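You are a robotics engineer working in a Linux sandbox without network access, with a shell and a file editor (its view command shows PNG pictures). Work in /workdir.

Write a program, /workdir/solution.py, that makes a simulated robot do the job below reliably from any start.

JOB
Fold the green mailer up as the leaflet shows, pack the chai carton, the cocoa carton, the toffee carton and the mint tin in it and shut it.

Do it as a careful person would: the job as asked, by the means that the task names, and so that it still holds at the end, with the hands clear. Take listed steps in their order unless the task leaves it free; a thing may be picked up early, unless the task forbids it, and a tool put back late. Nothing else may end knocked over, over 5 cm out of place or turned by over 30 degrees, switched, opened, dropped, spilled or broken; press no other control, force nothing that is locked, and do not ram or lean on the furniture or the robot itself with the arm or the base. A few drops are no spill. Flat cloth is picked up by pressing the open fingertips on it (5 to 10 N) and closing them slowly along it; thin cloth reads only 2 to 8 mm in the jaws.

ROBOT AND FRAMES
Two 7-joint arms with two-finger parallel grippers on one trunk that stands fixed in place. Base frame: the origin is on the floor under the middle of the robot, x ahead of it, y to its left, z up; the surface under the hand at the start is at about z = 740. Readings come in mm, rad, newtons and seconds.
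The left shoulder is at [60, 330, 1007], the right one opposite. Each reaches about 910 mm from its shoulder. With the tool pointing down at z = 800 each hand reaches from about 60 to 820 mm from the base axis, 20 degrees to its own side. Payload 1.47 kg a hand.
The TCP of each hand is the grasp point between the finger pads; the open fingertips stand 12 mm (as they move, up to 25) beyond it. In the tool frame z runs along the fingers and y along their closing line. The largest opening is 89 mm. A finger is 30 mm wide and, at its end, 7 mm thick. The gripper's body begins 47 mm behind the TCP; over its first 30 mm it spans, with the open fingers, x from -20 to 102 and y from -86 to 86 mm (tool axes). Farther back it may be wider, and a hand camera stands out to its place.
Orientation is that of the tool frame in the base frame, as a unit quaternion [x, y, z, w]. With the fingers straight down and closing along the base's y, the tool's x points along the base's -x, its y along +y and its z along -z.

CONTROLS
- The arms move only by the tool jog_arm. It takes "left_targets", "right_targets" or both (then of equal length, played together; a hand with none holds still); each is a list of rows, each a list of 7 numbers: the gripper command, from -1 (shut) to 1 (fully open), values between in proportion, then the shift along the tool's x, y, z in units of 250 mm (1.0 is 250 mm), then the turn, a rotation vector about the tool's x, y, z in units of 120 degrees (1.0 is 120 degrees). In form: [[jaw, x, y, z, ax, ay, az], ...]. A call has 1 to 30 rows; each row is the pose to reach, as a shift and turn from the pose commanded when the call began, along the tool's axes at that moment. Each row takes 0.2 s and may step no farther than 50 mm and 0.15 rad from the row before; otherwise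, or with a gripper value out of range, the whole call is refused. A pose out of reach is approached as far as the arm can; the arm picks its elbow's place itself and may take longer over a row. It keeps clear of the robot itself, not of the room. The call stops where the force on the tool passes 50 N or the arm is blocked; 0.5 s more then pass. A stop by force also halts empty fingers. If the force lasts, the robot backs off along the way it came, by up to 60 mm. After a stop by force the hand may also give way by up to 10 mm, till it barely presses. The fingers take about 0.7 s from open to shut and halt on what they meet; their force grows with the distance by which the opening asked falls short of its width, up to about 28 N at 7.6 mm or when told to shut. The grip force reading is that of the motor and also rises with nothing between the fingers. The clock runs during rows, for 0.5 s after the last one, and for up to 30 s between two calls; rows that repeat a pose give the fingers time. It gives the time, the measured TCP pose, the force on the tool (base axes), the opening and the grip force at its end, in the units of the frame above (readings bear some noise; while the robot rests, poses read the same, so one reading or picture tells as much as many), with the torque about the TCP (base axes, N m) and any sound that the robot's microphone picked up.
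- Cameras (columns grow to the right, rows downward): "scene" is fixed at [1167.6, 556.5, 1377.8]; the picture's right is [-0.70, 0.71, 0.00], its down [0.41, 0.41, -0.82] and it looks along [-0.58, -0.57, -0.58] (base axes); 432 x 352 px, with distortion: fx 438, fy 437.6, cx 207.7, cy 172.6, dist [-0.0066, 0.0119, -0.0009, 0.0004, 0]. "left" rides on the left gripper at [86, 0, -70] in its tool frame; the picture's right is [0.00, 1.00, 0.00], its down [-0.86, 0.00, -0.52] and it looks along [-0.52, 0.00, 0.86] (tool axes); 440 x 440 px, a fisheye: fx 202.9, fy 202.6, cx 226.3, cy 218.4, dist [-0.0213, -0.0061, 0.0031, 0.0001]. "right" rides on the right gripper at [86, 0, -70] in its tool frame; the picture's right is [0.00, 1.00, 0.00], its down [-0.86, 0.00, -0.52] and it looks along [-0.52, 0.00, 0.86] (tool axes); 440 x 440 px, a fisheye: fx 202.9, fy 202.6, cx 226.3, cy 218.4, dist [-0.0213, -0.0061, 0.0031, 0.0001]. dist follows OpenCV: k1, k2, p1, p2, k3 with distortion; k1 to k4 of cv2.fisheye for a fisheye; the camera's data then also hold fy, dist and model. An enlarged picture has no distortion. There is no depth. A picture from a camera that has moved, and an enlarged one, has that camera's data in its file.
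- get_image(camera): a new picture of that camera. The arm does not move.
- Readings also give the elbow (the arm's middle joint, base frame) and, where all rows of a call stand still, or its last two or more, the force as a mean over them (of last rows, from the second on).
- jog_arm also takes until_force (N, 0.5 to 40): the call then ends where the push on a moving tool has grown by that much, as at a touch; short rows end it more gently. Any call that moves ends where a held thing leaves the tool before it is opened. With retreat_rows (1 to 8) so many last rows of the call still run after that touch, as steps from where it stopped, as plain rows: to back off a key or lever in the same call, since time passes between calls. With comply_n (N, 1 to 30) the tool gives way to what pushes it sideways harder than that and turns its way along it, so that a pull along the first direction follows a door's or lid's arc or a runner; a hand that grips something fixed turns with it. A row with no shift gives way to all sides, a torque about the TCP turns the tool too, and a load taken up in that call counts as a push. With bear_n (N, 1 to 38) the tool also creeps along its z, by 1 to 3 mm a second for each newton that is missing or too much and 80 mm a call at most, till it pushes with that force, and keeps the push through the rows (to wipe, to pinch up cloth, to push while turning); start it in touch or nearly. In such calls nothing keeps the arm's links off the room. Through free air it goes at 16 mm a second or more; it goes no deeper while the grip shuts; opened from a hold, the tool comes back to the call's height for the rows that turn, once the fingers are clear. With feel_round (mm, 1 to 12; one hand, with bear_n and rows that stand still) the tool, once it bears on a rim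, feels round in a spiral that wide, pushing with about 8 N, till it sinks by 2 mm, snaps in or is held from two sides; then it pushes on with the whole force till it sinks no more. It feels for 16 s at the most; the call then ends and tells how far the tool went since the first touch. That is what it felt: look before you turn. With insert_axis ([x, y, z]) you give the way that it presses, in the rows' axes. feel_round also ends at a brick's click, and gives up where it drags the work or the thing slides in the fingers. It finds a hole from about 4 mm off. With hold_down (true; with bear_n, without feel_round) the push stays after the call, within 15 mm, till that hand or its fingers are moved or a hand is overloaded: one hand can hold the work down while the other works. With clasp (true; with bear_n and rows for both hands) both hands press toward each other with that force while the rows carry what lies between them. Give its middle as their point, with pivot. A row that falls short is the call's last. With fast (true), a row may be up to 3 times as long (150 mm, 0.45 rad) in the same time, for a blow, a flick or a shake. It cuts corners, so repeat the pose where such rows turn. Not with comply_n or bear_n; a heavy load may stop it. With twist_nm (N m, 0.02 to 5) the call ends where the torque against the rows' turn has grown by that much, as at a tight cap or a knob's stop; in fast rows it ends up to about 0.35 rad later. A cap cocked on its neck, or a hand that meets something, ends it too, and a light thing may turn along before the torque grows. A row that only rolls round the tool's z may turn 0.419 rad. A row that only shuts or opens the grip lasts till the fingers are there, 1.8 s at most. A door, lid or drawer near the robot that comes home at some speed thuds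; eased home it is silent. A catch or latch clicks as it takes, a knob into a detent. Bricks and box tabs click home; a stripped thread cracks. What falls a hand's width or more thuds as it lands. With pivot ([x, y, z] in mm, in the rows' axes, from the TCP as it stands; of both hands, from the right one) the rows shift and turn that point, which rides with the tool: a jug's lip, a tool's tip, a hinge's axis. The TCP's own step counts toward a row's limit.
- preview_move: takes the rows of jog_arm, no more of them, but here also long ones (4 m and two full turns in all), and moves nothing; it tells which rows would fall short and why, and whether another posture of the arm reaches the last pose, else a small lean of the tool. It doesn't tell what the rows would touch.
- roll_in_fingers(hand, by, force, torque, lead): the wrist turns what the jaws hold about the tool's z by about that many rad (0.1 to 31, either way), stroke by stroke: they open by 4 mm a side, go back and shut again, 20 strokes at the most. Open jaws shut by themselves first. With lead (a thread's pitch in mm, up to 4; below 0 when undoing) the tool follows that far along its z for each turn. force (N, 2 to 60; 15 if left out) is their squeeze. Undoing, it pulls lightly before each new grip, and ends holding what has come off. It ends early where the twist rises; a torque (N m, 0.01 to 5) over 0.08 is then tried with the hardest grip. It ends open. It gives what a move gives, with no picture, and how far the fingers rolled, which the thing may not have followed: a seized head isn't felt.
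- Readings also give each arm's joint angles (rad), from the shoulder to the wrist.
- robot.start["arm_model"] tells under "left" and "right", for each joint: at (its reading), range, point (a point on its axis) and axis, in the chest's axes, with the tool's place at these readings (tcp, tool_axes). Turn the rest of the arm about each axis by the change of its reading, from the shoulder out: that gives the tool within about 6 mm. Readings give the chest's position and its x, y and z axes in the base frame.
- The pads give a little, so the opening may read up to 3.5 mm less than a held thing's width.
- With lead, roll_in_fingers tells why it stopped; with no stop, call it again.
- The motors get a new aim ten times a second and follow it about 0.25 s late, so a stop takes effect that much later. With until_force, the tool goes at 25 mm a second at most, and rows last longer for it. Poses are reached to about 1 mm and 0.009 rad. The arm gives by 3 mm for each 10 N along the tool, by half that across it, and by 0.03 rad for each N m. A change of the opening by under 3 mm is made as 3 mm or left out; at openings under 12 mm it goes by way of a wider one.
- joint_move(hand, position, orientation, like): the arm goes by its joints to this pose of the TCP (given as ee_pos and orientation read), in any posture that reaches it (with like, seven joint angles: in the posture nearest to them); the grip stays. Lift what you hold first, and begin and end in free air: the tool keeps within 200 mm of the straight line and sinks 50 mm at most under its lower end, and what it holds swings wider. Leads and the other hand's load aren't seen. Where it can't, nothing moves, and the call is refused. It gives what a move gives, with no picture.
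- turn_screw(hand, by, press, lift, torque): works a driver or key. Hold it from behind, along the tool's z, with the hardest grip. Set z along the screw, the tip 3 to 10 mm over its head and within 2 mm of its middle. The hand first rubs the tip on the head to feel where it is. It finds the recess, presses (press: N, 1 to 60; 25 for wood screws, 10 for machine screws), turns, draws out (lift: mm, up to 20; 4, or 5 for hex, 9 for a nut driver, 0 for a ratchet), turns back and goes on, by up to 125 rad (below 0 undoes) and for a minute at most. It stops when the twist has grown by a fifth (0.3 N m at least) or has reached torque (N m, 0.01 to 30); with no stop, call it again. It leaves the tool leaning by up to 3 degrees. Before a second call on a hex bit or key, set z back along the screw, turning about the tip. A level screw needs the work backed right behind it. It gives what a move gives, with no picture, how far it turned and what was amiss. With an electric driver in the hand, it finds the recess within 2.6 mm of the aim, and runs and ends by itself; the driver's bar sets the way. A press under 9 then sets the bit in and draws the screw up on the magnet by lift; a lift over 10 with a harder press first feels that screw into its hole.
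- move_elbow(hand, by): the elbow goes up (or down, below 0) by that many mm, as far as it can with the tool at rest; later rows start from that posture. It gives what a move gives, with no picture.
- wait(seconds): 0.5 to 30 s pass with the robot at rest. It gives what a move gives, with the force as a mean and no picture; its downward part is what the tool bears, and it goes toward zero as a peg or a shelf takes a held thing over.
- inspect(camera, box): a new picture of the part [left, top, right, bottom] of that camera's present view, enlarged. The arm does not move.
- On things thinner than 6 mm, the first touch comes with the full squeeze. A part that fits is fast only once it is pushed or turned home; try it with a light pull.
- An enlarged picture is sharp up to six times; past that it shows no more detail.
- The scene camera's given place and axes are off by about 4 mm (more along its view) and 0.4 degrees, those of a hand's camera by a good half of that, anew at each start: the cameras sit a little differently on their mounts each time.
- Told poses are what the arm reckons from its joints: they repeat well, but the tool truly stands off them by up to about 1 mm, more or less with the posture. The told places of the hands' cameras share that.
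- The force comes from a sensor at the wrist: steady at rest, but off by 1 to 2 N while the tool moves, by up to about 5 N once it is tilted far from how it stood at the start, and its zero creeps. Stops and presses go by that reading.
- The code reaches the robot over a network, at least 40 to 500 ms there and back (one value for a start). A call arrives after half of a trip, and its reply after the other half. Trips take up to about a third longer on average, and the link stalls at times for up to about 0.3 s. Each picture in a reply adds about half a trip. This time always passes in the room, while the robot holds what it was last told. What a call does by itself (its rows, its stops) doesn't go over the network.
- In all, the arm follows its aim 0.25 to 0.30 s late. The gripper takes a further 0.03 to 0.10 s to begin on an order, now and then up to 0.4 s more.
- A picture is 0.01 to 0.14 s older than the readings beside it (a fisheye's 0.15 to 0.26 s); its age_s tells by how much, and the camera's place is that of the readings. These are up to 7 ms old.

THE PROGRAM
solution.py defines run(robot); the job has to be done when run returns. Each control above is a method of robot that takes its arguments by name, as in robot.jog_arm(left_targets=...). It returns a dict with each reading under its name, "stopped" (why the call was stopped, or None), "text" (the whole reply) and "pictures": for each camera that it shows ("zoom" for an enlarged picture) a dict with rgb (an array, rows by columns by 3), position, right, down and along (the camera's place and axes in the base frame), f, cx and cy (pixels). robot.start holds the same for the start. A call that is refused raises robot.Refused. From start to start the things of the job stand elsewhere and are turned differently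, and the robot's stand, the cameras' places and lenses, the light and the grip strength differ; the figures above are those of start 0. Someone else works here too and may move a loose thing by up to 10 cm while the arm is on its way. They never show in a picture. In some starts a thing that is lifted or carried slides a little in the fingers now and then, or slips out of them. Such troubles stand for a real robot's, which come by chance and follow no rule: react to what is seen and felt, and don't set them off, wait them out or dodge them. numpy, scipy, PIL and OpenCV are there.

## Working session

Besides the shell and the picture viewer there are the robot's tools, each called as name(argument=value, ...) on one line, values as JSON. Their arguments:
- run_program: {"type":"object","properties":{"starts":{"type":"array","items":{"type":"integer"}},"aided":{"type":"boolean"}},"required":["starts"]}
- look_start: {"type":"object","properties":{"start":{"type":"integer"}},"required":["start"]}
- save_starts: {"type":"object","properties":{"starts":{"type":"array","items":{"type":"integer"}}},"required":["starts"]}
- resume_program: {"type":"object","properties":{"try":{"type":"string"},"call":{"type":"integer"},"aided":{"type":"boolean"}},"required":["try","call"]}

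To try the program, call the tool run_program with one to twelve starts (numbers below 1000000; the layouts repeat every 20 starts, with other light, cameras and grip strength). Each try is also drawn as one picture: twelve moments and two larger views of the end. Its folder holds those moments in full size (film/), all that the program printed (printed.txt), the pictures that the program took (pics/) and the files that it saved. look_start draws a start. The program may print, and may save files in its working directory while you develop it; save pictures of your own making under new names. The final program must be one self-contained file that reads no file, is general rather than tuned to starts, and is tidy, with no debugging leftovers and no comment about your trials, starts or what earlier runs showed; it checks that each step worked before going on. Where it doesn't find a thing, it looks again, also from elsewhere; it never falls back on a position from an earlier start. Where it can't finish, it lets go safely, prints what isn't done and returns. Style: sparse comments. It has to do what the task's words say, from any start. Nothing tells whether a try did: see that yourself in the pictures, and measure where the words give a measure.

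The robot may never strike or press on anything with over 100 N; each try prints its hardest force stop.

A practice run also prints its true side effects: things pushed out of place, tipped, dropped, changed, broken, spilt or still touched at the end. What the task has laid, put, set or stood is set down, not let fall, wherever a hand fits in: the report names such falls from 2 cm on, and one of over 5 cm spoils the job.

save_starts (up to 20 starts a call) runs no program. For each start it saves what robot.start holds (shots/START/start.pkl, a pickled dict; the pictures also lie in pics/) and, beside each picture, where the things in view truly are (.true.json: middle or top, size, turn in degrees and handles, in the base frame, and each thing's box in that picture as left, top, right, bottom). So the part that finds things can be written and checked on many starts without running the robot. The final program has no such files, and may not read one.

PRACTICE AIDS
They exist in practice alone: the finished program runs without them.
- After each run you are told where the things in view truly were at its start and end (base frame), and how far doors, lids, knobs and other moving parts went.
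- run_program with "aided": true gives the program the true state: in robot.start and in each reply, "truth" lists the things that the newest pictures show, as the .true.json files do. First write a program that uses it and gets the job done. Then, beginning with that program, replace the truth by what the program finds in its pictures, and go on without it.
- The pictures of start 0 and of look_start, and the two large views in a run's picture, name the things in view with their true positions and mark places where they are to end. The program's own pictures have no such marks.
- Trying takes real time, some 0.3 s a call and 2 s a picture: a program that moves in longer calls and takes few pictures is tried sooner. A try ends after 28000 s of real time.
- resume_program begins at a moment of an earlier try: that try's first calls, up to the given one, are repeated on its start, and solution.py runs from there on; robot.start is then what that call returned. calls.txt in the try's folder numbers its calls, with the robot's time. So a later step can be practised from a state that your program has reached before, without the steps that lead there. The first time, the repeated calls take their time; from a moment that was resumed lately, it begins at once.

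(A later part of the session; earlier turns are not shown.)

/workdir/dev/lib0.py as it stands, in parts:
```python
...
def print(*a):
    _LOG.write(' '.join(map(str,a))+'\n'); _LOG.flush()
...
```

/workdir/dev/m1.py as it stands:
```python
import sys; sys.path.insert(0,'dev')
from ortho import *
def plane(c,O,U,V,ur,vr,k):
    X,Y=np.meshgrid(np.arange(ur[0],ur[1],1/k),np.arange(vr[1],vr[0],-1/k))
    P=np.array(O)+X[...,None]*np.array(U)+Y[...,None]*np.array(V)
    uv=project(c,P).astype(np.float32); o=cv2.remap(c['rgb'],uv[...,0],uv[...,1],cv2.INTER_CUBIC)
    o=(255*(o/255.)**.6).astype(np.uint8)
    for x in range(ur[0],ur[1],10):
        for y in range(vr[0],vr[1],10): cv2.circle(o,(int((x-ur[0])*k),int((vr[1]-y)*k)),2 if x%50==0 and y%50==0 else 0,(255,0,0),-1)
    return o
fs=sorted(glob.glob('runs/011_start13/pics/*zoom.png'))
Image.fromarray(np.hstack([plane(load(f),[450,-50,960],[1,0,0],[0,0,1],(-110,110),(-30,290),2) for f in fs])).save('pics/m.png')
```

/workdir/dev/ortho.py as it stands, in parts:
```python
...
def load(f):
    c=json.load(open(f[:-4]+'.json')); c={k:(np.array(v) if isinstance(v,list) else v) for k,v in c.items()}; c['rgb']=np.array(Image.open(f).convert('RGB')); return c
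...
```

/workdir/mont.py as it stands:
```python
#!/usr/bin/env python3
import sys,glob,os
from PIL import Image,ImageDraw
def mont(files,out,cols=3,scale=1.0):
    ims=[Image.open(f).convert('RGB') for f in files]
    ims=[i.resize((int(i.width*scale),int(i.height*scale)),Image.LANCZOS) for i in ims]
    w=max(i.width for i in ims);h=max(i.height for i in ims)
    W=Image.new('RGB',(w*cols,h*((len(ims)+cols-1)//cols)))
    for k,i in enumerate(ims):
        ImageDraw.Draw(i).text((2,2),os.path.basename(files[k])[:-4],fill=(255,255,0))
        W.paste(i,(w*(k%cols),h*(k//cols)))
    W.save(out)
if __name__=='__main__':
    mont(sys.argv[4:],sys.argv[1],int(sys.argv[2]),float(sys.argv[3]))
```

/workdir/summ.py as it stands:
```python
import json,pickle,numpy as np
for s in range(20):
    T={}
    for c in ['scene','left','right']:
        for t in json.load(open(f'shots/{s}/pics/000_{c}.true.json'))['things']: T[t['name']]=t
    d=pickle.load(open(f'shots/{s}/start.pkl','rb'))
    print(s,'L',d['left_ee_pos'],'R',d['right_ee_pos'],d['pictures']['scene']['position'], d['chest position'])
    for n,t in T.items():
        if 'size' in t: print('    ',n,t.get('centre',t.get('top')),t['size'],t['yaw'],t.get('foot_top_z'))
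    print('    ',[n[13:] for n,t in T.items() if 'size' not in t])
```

```bash
cd /workdir && python3 summ.py; python3 -c "
import pickle
s=pickle.load(open('shots/0/start.pkl','rb'))
print(s.keys()); print(s['arm_model'])"
```

```text
0 L [419.7, 195.0, 1081.2] R [511.9, -234.7, 993.6] [1167.6  556.5 1377.8] [0.0, -0.0, 1007.0]
     green mailer [598.0, 99.0, 741.0] [176.0, 103.0, 3.0] -169.0 [740.0, 743.0]
     chai carton [819.0, 47.0, 751.0] [58.0, 40.0, 22.0] -152.0 [740.0, 762.0]
     green mailer inside [599.0, 95.0, 743.0] [132.0, 76.0] -169.0 None
     cocoa carton [753.0, -141.0, 750.0] [60.0, 40.0, 20.0] -87.0 [740.0, 760.0]
     toffee carton [818.0, -46.0, 750.0] [55.0, 36.0, 20.0] 98.0 [740.0, 760.0]
     mint tin [873.0, -157.0, 749.0] [54.0, 36.0, 18.0] -69.0 [740.0, 758.0]
     leaflet [571.0, -339.0, 873.0] [420.0, 193.0, 265.0] -180.0 [740.0, 1005.0]
     ['right lid wing', 'tuck flap', 'lid', 'right back ear', 'right front ear', 'right wall top', 'right inner wall', 'right outer wall', 'back wall']
1 L [396.3, 238.7, 1074.5] R [431.8, -165.6, 1045.2] [1340.   513.9 1721.6] [-0.0, 0.1, 1007.1]
     green mailer [497.0, 28.0, 741.0] [176.0, 103.0, 3.0] 155.0 [740.0, 743.0]
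     chai carton [798.0, 111.0, 751.0] [58.0, 40.0, 22.0] -144.0 [740.0, 762.0]
     green mailer inside [495.0, 24.0, 743.0] [132.0, 76.0] 155.0 None
     cocoa carton [688.0, 152.0, 750.0] [60.0, 40.0, 20.0] 146.0 [740.0, 760.0]
     toffee carton [766.0, -128.0, 750.0] [55.0, 36.0, 20.0] 83.0 [740.0, 760.0]
     mint tin [798.0, 31.0, 749.0] [54.0, 36.0, 18.0] 78.0 [740.0, 758.0]
     leaflet [554.0, -332.0, 873.0] [420.0, 193.0, 265.0] -175.0 [740.0, 1005.0]
     ['tuck flap', 'lid', 'left lid wing', 'back wall', 'right lid wing', 'left back ear', 'right front ear', 'right back ear', 'right inner wall']
2 L [449.3, 111.9, 1012.8] R [424.8, -181.7, 1081.1] [1359.2  173.  1820.6] [0.0, 0.2, 1007.1]
     green mailer [559.0, -13.0, 741.0] [176.0, 103.0, 3.0] 175.0 [740.0, 743.0]
     chai carton [789.0, 96.0, 751.0] [58.0, 40.0, 22.0] 172.0 [740.0, 762.0]
     green mailer inside [558.0, -17.0, 743.0] [132.0, 76.0] 175.0 None
     cocoa carton [823.0, -92.0, 750.0] [60.0, 40.0, 20.0] 50.0 [740.0, 760.0]
     toffee carton [806.0, -215.0, 750.0] [55.0, 36.0, 20.0] -107.0 [740.0, 760.0]
     mint tin [719.0, -179.0, 749.0] [54.0, 36.0, 18.0] 124.0 [740.0, 758.0]
     ['right front ear', 'right outer wall', 'right wall top', 'front wall', 'right inner wall', 'right back ear', 'right lid wing', 'back wall', 'left front ear', 'lid']
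3 L [479.6, 235.0, 1002.0] R [375.3, -112.9, 1077.4] [1244.4  195.4 1424.4] [0.1, -0.1, 1006.9]
     green mailer [502.0, 108.0, 741.0] [176.0, 103.0, 3.0] 176.0 [740.0, 743.0]
     chai carton [775.0, 148.0, 751.0] [58.0, 40.0, 22.0] 76.0 [740.0, 762.0]
     green mailer inside [502.0, 104.0, 743.0] [132.0, 76.0] 176.0 None
     cocoa carton [749.0, -79.0, 750.0] [60.0, 40.0, 20.0] -170.0 [740.0, 760.0]
     toffee carton [772.0, -7.0, 750.0] [55.0, 36.0, 20.0] 163.0 [740.0, 760.0]
     mint tin [654.0, -178.0, 749.0] [54.0, 36.0, 18.0] 172.0 [740.0, 758.0]
     ['front wall', 'right front ear', 'left front ear', 'right outer wall', 'right wall top', 'left outer wall', 'right inner wall', 'back wall', 'right back ear', 'left wall top']
4 L [427.4, 177.1, 1074.8] R [431.6, -165.8, 1020.4] [1363.9  764.2 1497.1] [-0.0, 0.2, 1007.0]
     green mailer [506.0, 83.0, 741.0] [176.0, 103.0, 3.0] 177.0 [740.0, 743.0]
     chai carton [814.0, 161.0, 751.0] [58.0, 40.0, 22.0] 113.0 [740.0, 762.0]
     green mailer inside [505.0, 79.0, 743.0] [132.0, 76.0] 177.0 None
     cocoa carton [710.0, -47.0, 750.0] [60.0, 40.0, 20.0] 23.0 [740.0, 760.0]
     toffee carton [791.0, -142.0, 750.0] [55.0, 36.0, 20.0] 22.0 [740.0, 760.0]
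     mint tin [798.0, 66.0, 749.0] [54.0, 36.0, 18.0] 85.0 [740.0, 758.0]
     leaflet [541.0, -317.0, 873.0] [420.0, 193.0, 265.0] -179.0 [740.0, 1005.0]
     ['tuck flap', 'right lid wing', 'lid', 'right back ear', 'back wall', 'right front ear', 'left lid wing', 'front wall', 'right outer wall']
5 L [373.0, 119.0, 1080.7] R [438.2, -149.0, 1059.0] [1071.7  330.3 1620.2] [-0.1, -0.0, 1007.0]
     green mailer [476.0, 83.0, 741.0] [176.0, 103.0, 3.0] 175.0 [740.0, 743.0]
     chai carton [761.0, -144.0, 751.0] [58.0, 40.0, 22.0] -167.0 [740.0, 762.0]
     green mailer inside [475.0, 79.0, 743.0] [132.0, 76.0] 175.0 None
     cocoa carton [780.0, 99.0, 750.0] [60.0, 40.0, 20.0] -168.0 [740.0, 760.0]
     toffee carton [676.0, -38.0, 750.0] [55.0, 36.0, 20.0] 179.0 [740.0, 760.0]
     mint tin [890.0, -154.0, 749.0] [54.0, 36.0, 18.0] -101.0 [740.0, 758.0]
     leaflet [510.0, -322.0, 873.0] [420.0, 193.0, 265.0] -180.0 [740.0, 1005.0]
     ['tuck flap', 'lid', 'right lid wing', 'right outer wall', 'right wall top', 'right front ear', 'left lid wing', 'right inner wall', 'back wall']
6 L [429.0, 173.8, 1042.8] R [443.9, -131.1, 1043.2] [ 901.2  323.6 1554.9] [0.1, -0.1, 1006.9]
     green mailer [487.0, 80.0, 741.0] [176.0, 103.0, 3.0] 138.0 [740.0, 743.0]
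     chai carton [740.0, 166.0, 751.0] [58.0, 40.0, 22.0] 54.0 [740.0, 762.0]
     green mailer inside [484.0, 77.0, 743.0] [132.0, 76.0] 138.0 None
     cocoa carton [757.0, -4.0, 750.0] [60.0, 40.0, 20.0] 4.0 [740.0, 760.0]
     toffee carton [649.0, -152.0, 750.0] [55.0, 36.0, 20.0] -141.0 [740.0, 760.0]
     mint tin [730.0, -115.0, 749.0] [54.0, 36.0, 18.0] 166.0 [740.0, 758.0]
     leaflet [546.0, -329.0, 873.0] [420.0, 193.0, 265.0] -174.0 [740.0, 1005.0]
     ['left lid wing', 'right outer wall', 'right front ear', 'right wall top', 'right inner wall', 'left back ear', 'right back ear', 'lid', 'front wall']
7 L [453.0, 94.9, 1038.0] R [389.0, -251.8, 1083.3] [1140.1  234.1 1568.4] [0.1, -0.0, 1007.0]
     green mailer [521.0, -86.0, 741.0] [176.0, 103.0, 3.0] 30.0 [740.0, 743.0]
     chai carton [881.0, -280.0, 751.0] [58.0, 40.0, 22.0] -121.0 [740.0, 762.0]
     green mailer inside [519.0, -82.0, 743.0] [132.0, 76.0] 30.0 None
     cocoa carton [799.0, -17.0, 750.0] [60.0, 40.0, 20.0] 133.0 [740.0, 760.0]
     toffee carton [817.0, -117.0, 750.0] [55.0, 36.0, 20.0] 93.0 [740.0, 760.0]
     mint tin [719.0, -222.0, 749.0] [54.0, 36.0, 18.0] -20.0 [740.0, 758.0]
     leaflet [499.0, -416.0, 873.0] [420.0, 193.0, 265.0] 179.0 [740.0, 1005.0]
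     ['lid', 'tuck flap', 'right lid wing', 'back wall', 'left lid wing', 'right back ear', 'left back ear', 'left inner wall', 'left front ear']
8 L [461.9, 36.0, 1012.2] R [374.9, -271.6, 1067.1] [1214.5  189.1 1445.7] [0.2, 0.1, 1006.9]
     green mailer [488.0, -58.0, 741.0] [176.0, 103.0, 3.0] -179.0 [740.0, 743.0]
     chai carton [711.0, -154.0, 751.0] [58.0, 40.0, 22.0] 68.0 [740.0, 762.0]
     green mailer inside [488.0, -62.0, 743.0] [132.0, 76.0] -179.0 None
     cocoa carton [888.0, -259.0, 750.0] [60.0, 40.0, 20.0] 91.0 [740.0, 760.0]
     toffee carton [725.0, -268.0, 750.0] [55.0, 36.0, 20.0] 114.0 [740.0, 760.0]
     mint tin [810.0, -225.0, 749.0] [54.0, 36.0, 18.0] -132.0 [740.0, 758.0]
     ['front wall', 'right front ear', 'left front ear', 'right outer wall', 'right wall top', 'left outer wall', 'back wall', 'right inner wall', 'right lid wing', 'right back ear']
9 L [442.8, 134.1, 1052.4] R [417.3, -200.5, 1082.5] [ 986.9  346.3 1571.3] [0.0, 0.0, 1007.0]
     green mailer [508.0, -51.0, 741.0] [176.0, 103.0, 3.0] 26.0 [740.0, 743.0]
     chai carton [821.0, 71.0, 751.0] [58.0, 40.0, 22.0] 111.0 [740.0, 762.0]
     green mailer inside [506.0, -47.0, 743.0] [132.0, 76.0] 26.0 None
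     cocoa carton [814.0, -291.0, 750.0] [60.0, 40.0, 20.0] -136.0 [740.0, 760.0]
     toffee carton [774.0, -83.0, 750.0] [55.0, 36.0, 20.0] -56.0 [740.0, 760.0]
     mint tin [766.0, -209.0, 749.0] [54.0, 36.0, 18.0] -36.0 [740.0, 758.0]
     leaflet [509.0, -394.0, 873.0] [420.0, 193.0, 265.0] -175.0 [740.0, 1005.0]
     ['lid', 'tuck flap', 'right lid wing', 'back wall', 'left lid wing', 'right back ear', 'left front ear', 'left wall top', 'left outer wall']
10 L [428.3, 175.4, 1015.0] R [417.1, -200.7, 1048.4] [1011.6  416.5 1610.4] [-0.1, 0.1, 1007.0]
     green mailer [629.0, 88.0, 741.0] [176.0, 103.0, 3.0] 48.0 [740.0, 743.0]
     chai carton [877.0, 187.0, 751.0] [58.0, 40.0, 22.0] 166.0 [740.0, 762.0]
     green mailer inside [626.0, 90.0, 743.0] [132.0, 76.0] 48.0 None
     cocoa carton [823.0, -1.0, 750.0] [60.0, 40.0, 20.0] 124.0 [740.0, 760.0]
     toffee carton [803.0, -198.0, 750.0] [55.0, 36.0, 20.0] 148.0 [740.0, 760.0]
     mint tin [747.0, -95.0, 749.0] [54.0, 36.0, 18.0] -2.0 [740.0, 758.0]
     leaflet [530.0, -343.0, 873.0] [420.0, 193.0, 265.0] -179.0 [740.0, 1005.0]
     ['left lid wing', 'tuck flap', 'lid', 'left back ear', 'back wall', 'right lid wing', 'left outer wall', 'right back ear', 'left wall top']
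11 L [439.6, 144.5, 1005.8] R [532.2, -245.2, 991.5] [1358.6  317.3 1845.6] [0.1, 0.2, 1007.2]
     green mailer [519.0, 27.0, 741.0] [176.0, 103.0, 3.0] -176.0 [740.0, 743.0]
     chai carton [895.0, 85.0, 751.0] [58.0, 40.0, 22.0] -79.0 [740.0, 762.0]
     green mailer inside [519.0, 23.0, 743.0] [132.0, 76.0] -176.0 None
     cocoa carton [817.0, 12.0, 750.0] [60.0, 40.0, 20.0] 172.0 [740.0, 760.0]
     toffee carton [723.0, -213.0, 750.0] [55.0, 36.0, 20.0] -119.0 [740.0, 760.0]
     mint tin [707.0, -91.0, 749.0] [54.0, 36.0, 18.0] -19.0 [740.0, 758.0]
     leaflet [582.0, -430.0, 873.0] [420.0, 193.0, 265.0] 179.0 [740.0, 1005.0]
     ['tuck flap', 'right front ear', 'lid', 'front wall', 'right lid wing', 'left lid wing', 'right outer wall', 'right wall top', 'right inner wall']
12 L [431.5, 166.8, 1038.2] R [434.6, -159.4, 1010.8] [1199.1  172.3 1443.3] [0.2, -0.2, 1007.0]
     green mailer [610.0, 74.0, 741.0] [176.0, 103.0, 3.0] 67.0 [740.0, 743.0]
     chai carton [813.0, 168.0, 751.0] [58.0, 40.0, 22.0] 165.0 [740.0, 762.0]
     green mailer inside [606.0, 75.0, 743.0] [132.0, 76.0] 67.0 None
     cocoa carton [811.0, 38.0, 750.0] [60.0, 40.0, 20.0] 162.0 [740.0, 760.0]
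     toffee carton [776.0, -57.0, 750.0] [55.0, 36.0, 20.0] 162.0 [740.0, 760.0]
     mint tin [743.0, -146.0, 749.0] [54.0, 36.0, 18.0] -93.0 [740.0, 758.0]
     leaflet [579.0, -322.0, 873.0] [420.0, 193.0, 265.0] -178.0 [740.0, 1005.0]
     ['left inner wall', 'tuck flap', 'lid', 'left wall top', 'right lid wing', 'left lid wing', 'back wall', 'left back ear', 'left outer wall']
13 L [548.6, 304.6, 1007.6] R [431.6, -167.2, 1050.9] [  49.4  174.2 1500.5] [0.1, -0.2, 1007.1]
     green mailer [500.0, 158.0, 741.0] [176.0, 103.0, 3.0] -178.0 [740.0, 743.0]
     chai carton [818.0, 135.0, 751.0] [58.0, 40.0, 22.0] -131.0 [740.0, 762.0]
     green mailer inside [500.0, 154.0, 743.0] [132.0, 76.0] -178.0 None
     cocoa carton [672.0, -167.0, 750.0] [60.0, 40.0, 20.0] -156.0 [740.0, 760.0]
     toffee carton [842.0, -145.0, 750.0] [55.0, 36.0, 20.0] -173.0 [740.0, 760.0]
     mint tin [718.0, 16.0, 749.0] [54.0, 36.0, 18.0] 24.0 [740.0, 758.0]
     leaflet [597.0, -337.0, 873.0] [420.0, 193.0, 265.0] 177.0 [740.0, 1005.0]
     ['left front ear', 'front wall', 'left outer wall', 'left wall top', 'right front ear', 'left inner wall', 'tuck flap', 'right outer wall', 'right lid wing']
14 L [427.6, 177.9, 1007.6] R [427.9, -176.7, 1010.6] [ 982.3  448.9 1570.7] [0.1, -0.0, 1007.1]
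     green mailer [535.0, 80.0, 741.0] [176.0, 103.0, 3.0] -169.0 [740.0, 743.0]
     chai carton [807.0, -165.0, 751.0] [58.0, 40.0, 22.0] -14.0 [740.0, 762.0]
     green mailer inside [536.0, 76.0, 743.0] [132.0, 76.0] -169.0 None
     cocoa carton [815.0, 82.0, 750.0] [60.0, 40.0, 20.0] -63.0 [740.0, 760.0]
     toffee carton [850.0, 178.0, 750.0] [55.0, 36.0, 20.0] -92.0 [740.0, 760.0]
     mint tin [796.0, -40.0, 749.0] [54.0, 36.0, 18.0] 173.0 [740.0, 758.0]
     leaflet [556.0, -337.0, 873.0] [420.0, 193.0, 265.0] -176.0 [740.0, 1005.0]
     ['right front ear', 'front wall', 'right lid wing', 'right outer wall', 'right wall top', 'right inner wall', 'tuck flap', 'right back ear', 'lid']
15 L [431.4, 169.0, 997.2] R [451.7, -271.2, 1022.7] [1207.3  385.1 1351.9] [0.1, 0.1, 1006.9]
     green mailer [565.0, 4.0, 741.0] [176.0, 103.0, 3.0] 41.0 [740.0, 743.0]
     chai carton [737.0, -76.0, 751.0] [58.0, 40.0, 22.0] -86.0 [740.0, 762.0]
     green mailer inside [562.0, 7.0, 743.0] [132.0, 76.0] 41.0 None
     cocoa carton [814.0, -73.0, 750.0] [60.0, 40.0, 20.0] 79.0 [740.0, 760.0]
     toffee carton [717.0, -267.0, 750.0] [55.0, 36.0, 20.0] -94.0 [740.0, 760.0]
     mint tin [680.0, -164.0, 749.0] [54.0, 36.0, 18.0] 36.0 [740.0, 758.0]
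     leaflet [513.0, -429.0, 873.0] [420.0, 193.0, 265.0] 176.0 [740.0, 1005.0]
     ['tuck flap', 'lid', 'right lid wing', 'left lid wing', 'back wall', 'right back ear', 'left back ear', 'left inner wall', 'left front ear']
16 L [399.4, 233.7, 1079.6] R [436.7, -153.2, 1045.8] [1167.6  460.5 1435.6] [0.0, -0.1, 1007.2]
     green mailer [623.0, 38.0, 741.0] [176.0, 103.0, 3.0] 101.0 [740.0, 743.0]
     chai carton [850.0, 76.0, 751.0] [58.0, 40.0, 22.0] 135.0 [740.0, 762.0]
     green mailer inside [619.0, 37.0, 743.0] [132.0, 76.0] 101.0 None
     cocoa carton [792.0, -52.0, 750.0] [60.0, 40.0, 20.0] -126.0 [740.0, 760.0]
     toffee carton [923.0, 232.0, 750.0] [55.0, 36.0, 20.0] -65.0 [740.0, 760.0]
     mint tin [860.0, -184.0, 749.0] [54.0, 36.0, 18.0] 154.0 [740.0, 758.0]
     leaflet [588.0, -276.0, 873.0] [420.0, 193.0, 265.0] 177.0 [740.0, 1005.0]
     ['left lid wing', 'left back ear', 'tuck flap', 'lid', 'right lid wing', 'back wall', 'left wall top', 'right back ear', 'left inner wall']
17 L [409.9, 214.7, 1083.1] R [414.6, -206.6, 1043.0] [1205.1  333.2 1881.3] [-0.0, -0.0, 1006.9]
     green mailer [447.0, 65.0, 741.0] [176.0, 103.0, 3.0] 157.0 [740.0, 743.0]
     chai carton [767.0, 6.0, 751.0] [58.0, 40.0, 22.0] 3.0 [740.0, 762.0]
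     green mailer inside [446.0, 61.0, 743.0] [132.0, 76.0] 157.0 None
     cocoa carton [664.0, -119.0, 750.0] [60.0, 40.0, 20.0] 152.0 [740.0, 760.0]
     toffee carton [817.0, -86.0, 750.0] [55.0, 36.0, 20.0] 84.0 [740.0, 760.0]
     mint tin [674.0, 156.0, 749.0] [54.0, 36.0, 18.0] 37.0 [740.0, 758.0]
     leaflet [613.0, -301.0, 873.0] [420.0, 193.0, 265.0] -179.0 [740.0, 1005.0]
     ['tuck flap', 'left lid wing', 'lid', 'right front ear', 'left back ear', 'front wall', 'back wall', 'right lid wing', 'right outer wall']
18 L [428.7, 173.9, 1059.3] R [419.9, -194.2, 1055.2] [1062.   414.1 1489.1] [-0.1, 0.1, 1007.0]
     green mailer [543.0, 45.0, 741.0] [176.0, 103.0, 3.0] 178.0 [740.0, 743.0]
     chai carton [750.0, 139.0, 751.0] [58.0, 40.0, 22.0] 95.0 [740.0, 762.0]
     green mailer inside [543.0, 41.0, 743.0] [132.0, 76.0] 178.0 None
     cocoa carton [807.0, -36.0, 750.0] [60.0, 40.0, 20.0] 136.0 [740.0, 760.0]
     toffee carton [827.0, -174.0, 750.0] [55.0, 36.0, 20.0] -116.0 [740.0, 760.0]
     mint tin [712.0, -78.0, 749.0] [54.0, 36.0, 18.0] -126.0 [740.0, 758.0]
     leaflet [511.0, -338.0, 873.0] [420.0, 193.0, 265.0] 177.0 [740.0, 1005.0]
     ['right front ear', 'right lid wing', 'tuck flap', 'right outer wall', 'front wall', 'right wall top', 'lid', 'right inner wall', 'right back ear']
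19 L [491.7, 248.3, 1051.1] R [437.6, -151.2, 1032.4] [1248.6  823.5 1581.9] [-0.0, 0.0, 1006.9]
     green mailer [504.0, 48.0, 741.0] [176.0, 103.0, 3.0] 147.0 [740.0, 743.0]
     chai carton [766.0, 135.0, 751.0] [58.0, 40.0, 22.0] -157.0 [740.0, 762.0]
     green mailer inside [502.0, 44.0, 743.0] [132.0, 76.0] 147.0 None
     cocoa carton [679.0, 159.0, 750.0] [60.0, 40.0, 20.0] -88.0 [740.0, 760.0]
     toffee carton [785.0, -103.0, 750.0] [55.0, 36.0, 20.0] 154.0 [740.0, 760.0]
     mint tin [814.0, 41.0, 749.0] [54.0, 36.0, 18.0] -12.0 [740.0, 758.0]
     leaflet [528.0, -313.0, 873.0] [420.0, 193.0, 265.0] -176.0 [740.0, 1005.0]
     ['tuck flap', 'left lid wing', 'lid', 'back wall', 'right front ear', 'left back ear', 'right lid wing', 'front wall', 'right outer wall']
dict_keys(['stopped', 'text', 'time', 'left_ee_pos', 'left_orientation', 'left_ft_force', 'left_moment', 'left_opening', 'left_gripper_force', 'left_joint angles', 'left_elbow', 'right_ee_pos', 'right_orientation', 'right_ft_force', 'right_moment', 'right_opening', 'right_gripper_force', 'right_joint angles', 'right_elbow', 'chest position', 'chest axes', 'pictures', 'arm_model'])
{'left': {'at': [1.11317, -0.40352, -0.60441, 2.02947, -0.22742, 1.45351, -2.56633], 'range': [[-3.05433, 3.05433], [-2.02458, 2.05949], [-3.05433, 3.05433], [-0.05236, 3.15905], [-3.05433, 3.05433], [-1.65806, 3.10669], [-3.05433, 3.05433]], 'point': [[60.0, 330.0, 0.0], [60.0, 330.0, 0.0], [9.2, 433.2, 269.5], [53.5, 410.7, 286.4], [356.0, 235.7, 321.2], [356.0, 235.7, 321.2], [419.7, 194.5, 224.1]], 'axis': [[0.0, 0.0, -1.0], [0.8971, 0.4418, 0.0], [0.1735, -0.3522, -0.9197], [0.5073, 0.8324, -0.2231], [-0.8337, 0.5396, 0.1176], [0.5434, 0.8395, 0.0009], [0.0001, -0.0011, 1.0]], 'slides': [False, False, False, False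, False, False, False], 'tcp': [419.7, 194.7, 74.3], 'tool_axes': [[-1.0, -0.0008, 0.0001], [-0.0008, 1.0, 0.0011], [-0.0001, 0.0011, -1.0]]}, 'right': {'at': [0.23091, -0.04346, -0.02269, 2.01271, -0.00157, 1.17234, -2.9339], 'range': [[-3.05433, 3.05433], [-2.02458, 2.05949], [-3.05433, 3.05433], [-0.05236, 3.15905], [-3.05433, 3.05433], [-1.65806, 3.10669], [-3.05433, 3.05433]], 'point': [[60.0, -330.0, 0.0], [60.0, -330.0, 0.0], [47.6, -332.9, 292.7], [98.9, -322.1, 295.0], [437.2, -250.6, 233.6], [437.2, -250.6, 233.6], [511.6, -234.9, 136.6]], 'axis': [[0.0, 0.0, 1.0], [-0.2288, 0.9735, 0.0], [-0.0423, -0.0099, 0.9991], [-0.2066, 0.9784, 0.001], [0.9017, 0.1908, -0.3879], [-0.2072, 0.9783, -0.0005], [0.0002, -0.0005, -1.0]], 'slides': [False, False, False, False, False, False, False], 'tcp': [511.6, -234.9, -13.2], 'tool_axes': [[-1.0, -0.0011, -0.0002], [-0.0011, 1.0, -0.0005], [0.0002, -0.0005, -1.0]]}}
```

```bash
cd /workdir && python3 mont.py pics/m.png 3 1 runs/002_start0/pics/00[1-6]_zoom.png; python3 -c "
from PIL import Image
for f in ['pics/m.png','pics/scenes0.png','pics/scenes1.png']: print(Image.open(f).size)"
```

```text
(1296, 698)
(1728, 1056)
(1728, 1056)
```

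View /workdir/pics/m.png

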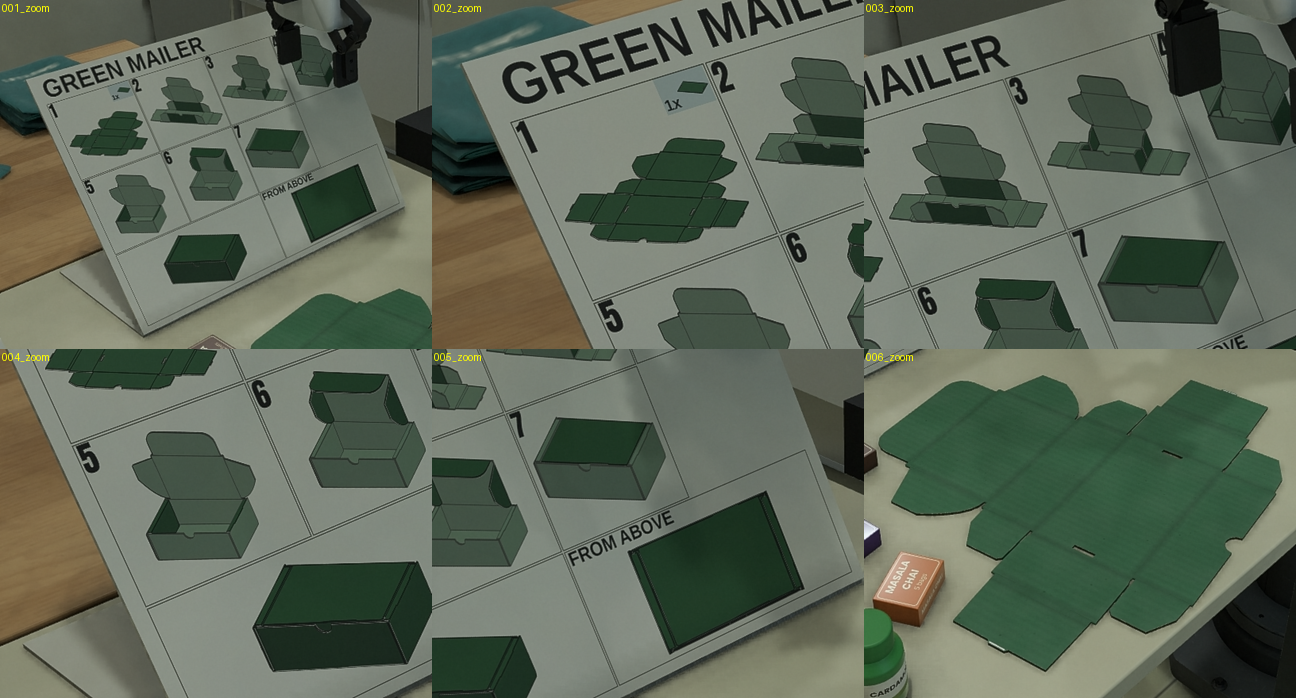

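View /workdir/pics/scenes0.png

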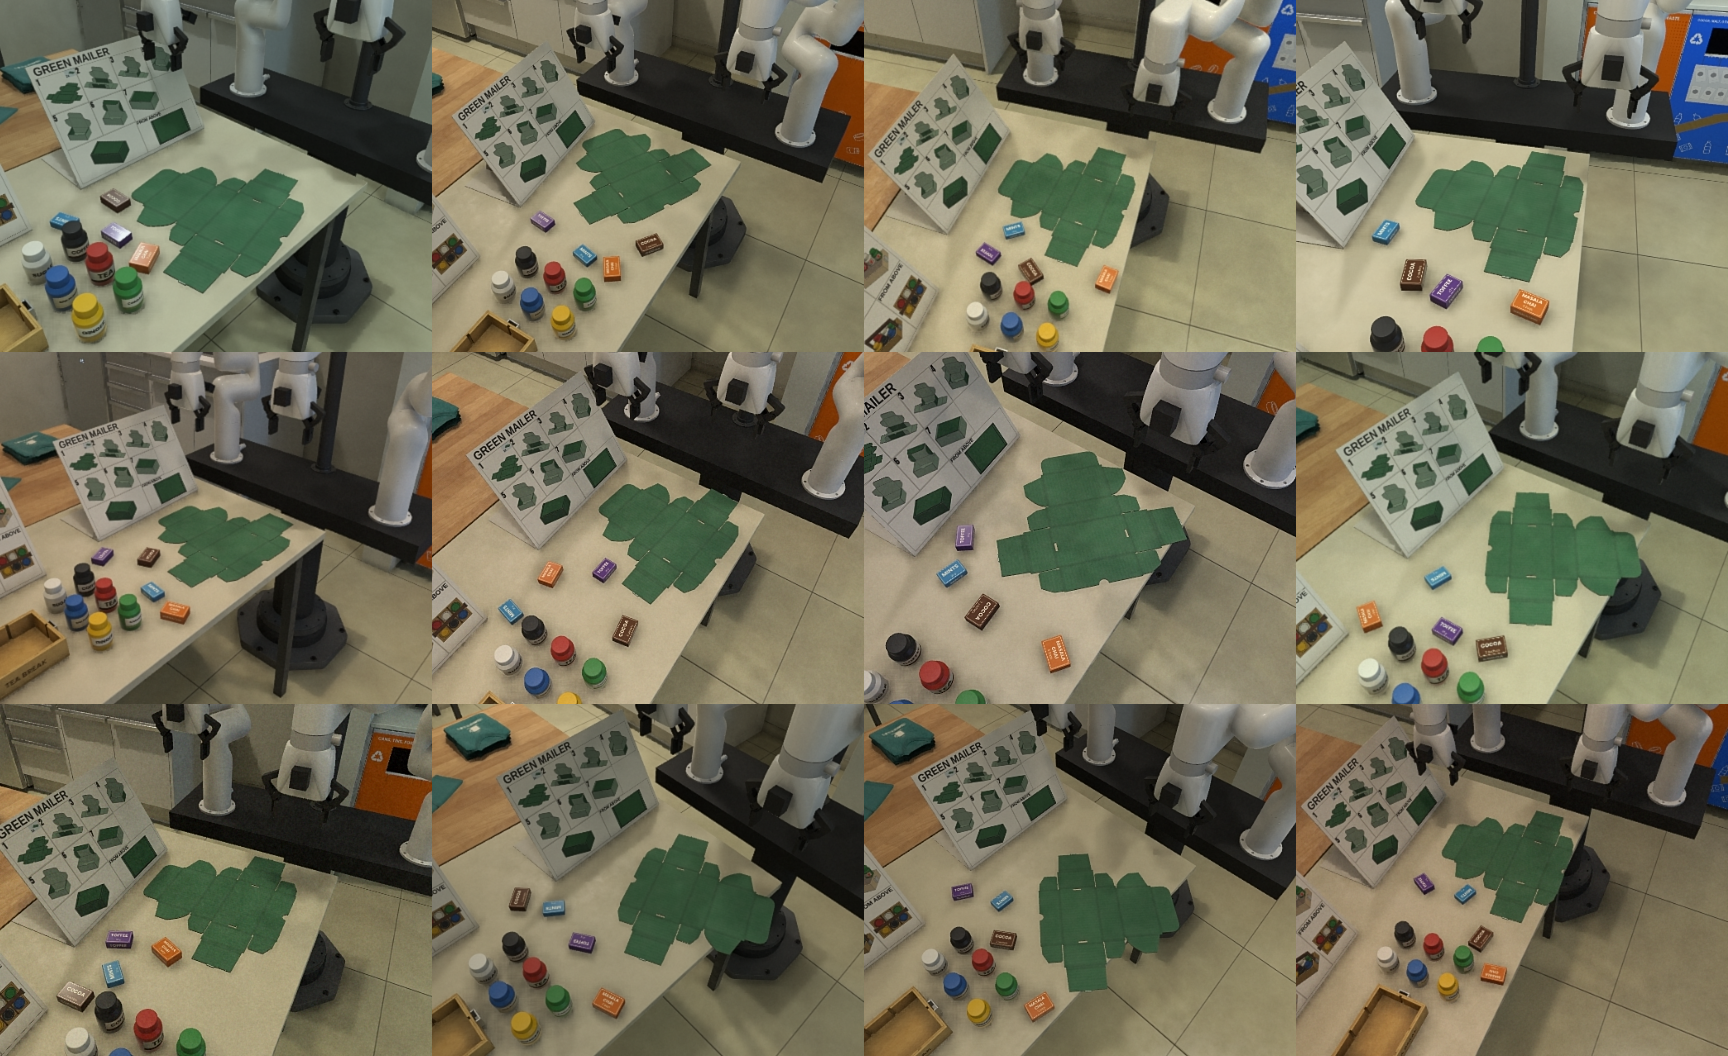

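```bash
cd /workdir
sed -i 's/(-110,110),(-30,290),2) for f in fs/(-100,100),(-30,130),4) for f in fs[1:2]+fs[3:4]/' dev/m1.py && python3 dev/m1.py && ls runs/011_start13/pics | head -30
```

```text
000_left.json
000_left.png
000_right.json
000_right.png
000_scene.json
000_scene.png
005_zoom.json
005_zoom.png
008_zoom.json
008_zoom.png
010_zoom.json
010_zoom.png
013_zoom.json
013_zoom.png
021_left.json
021_left.png
036_left.json
036_left.png
055_right.json
055_right.png
074_right.json
074_right.png
095_left.json
095_left.png
```

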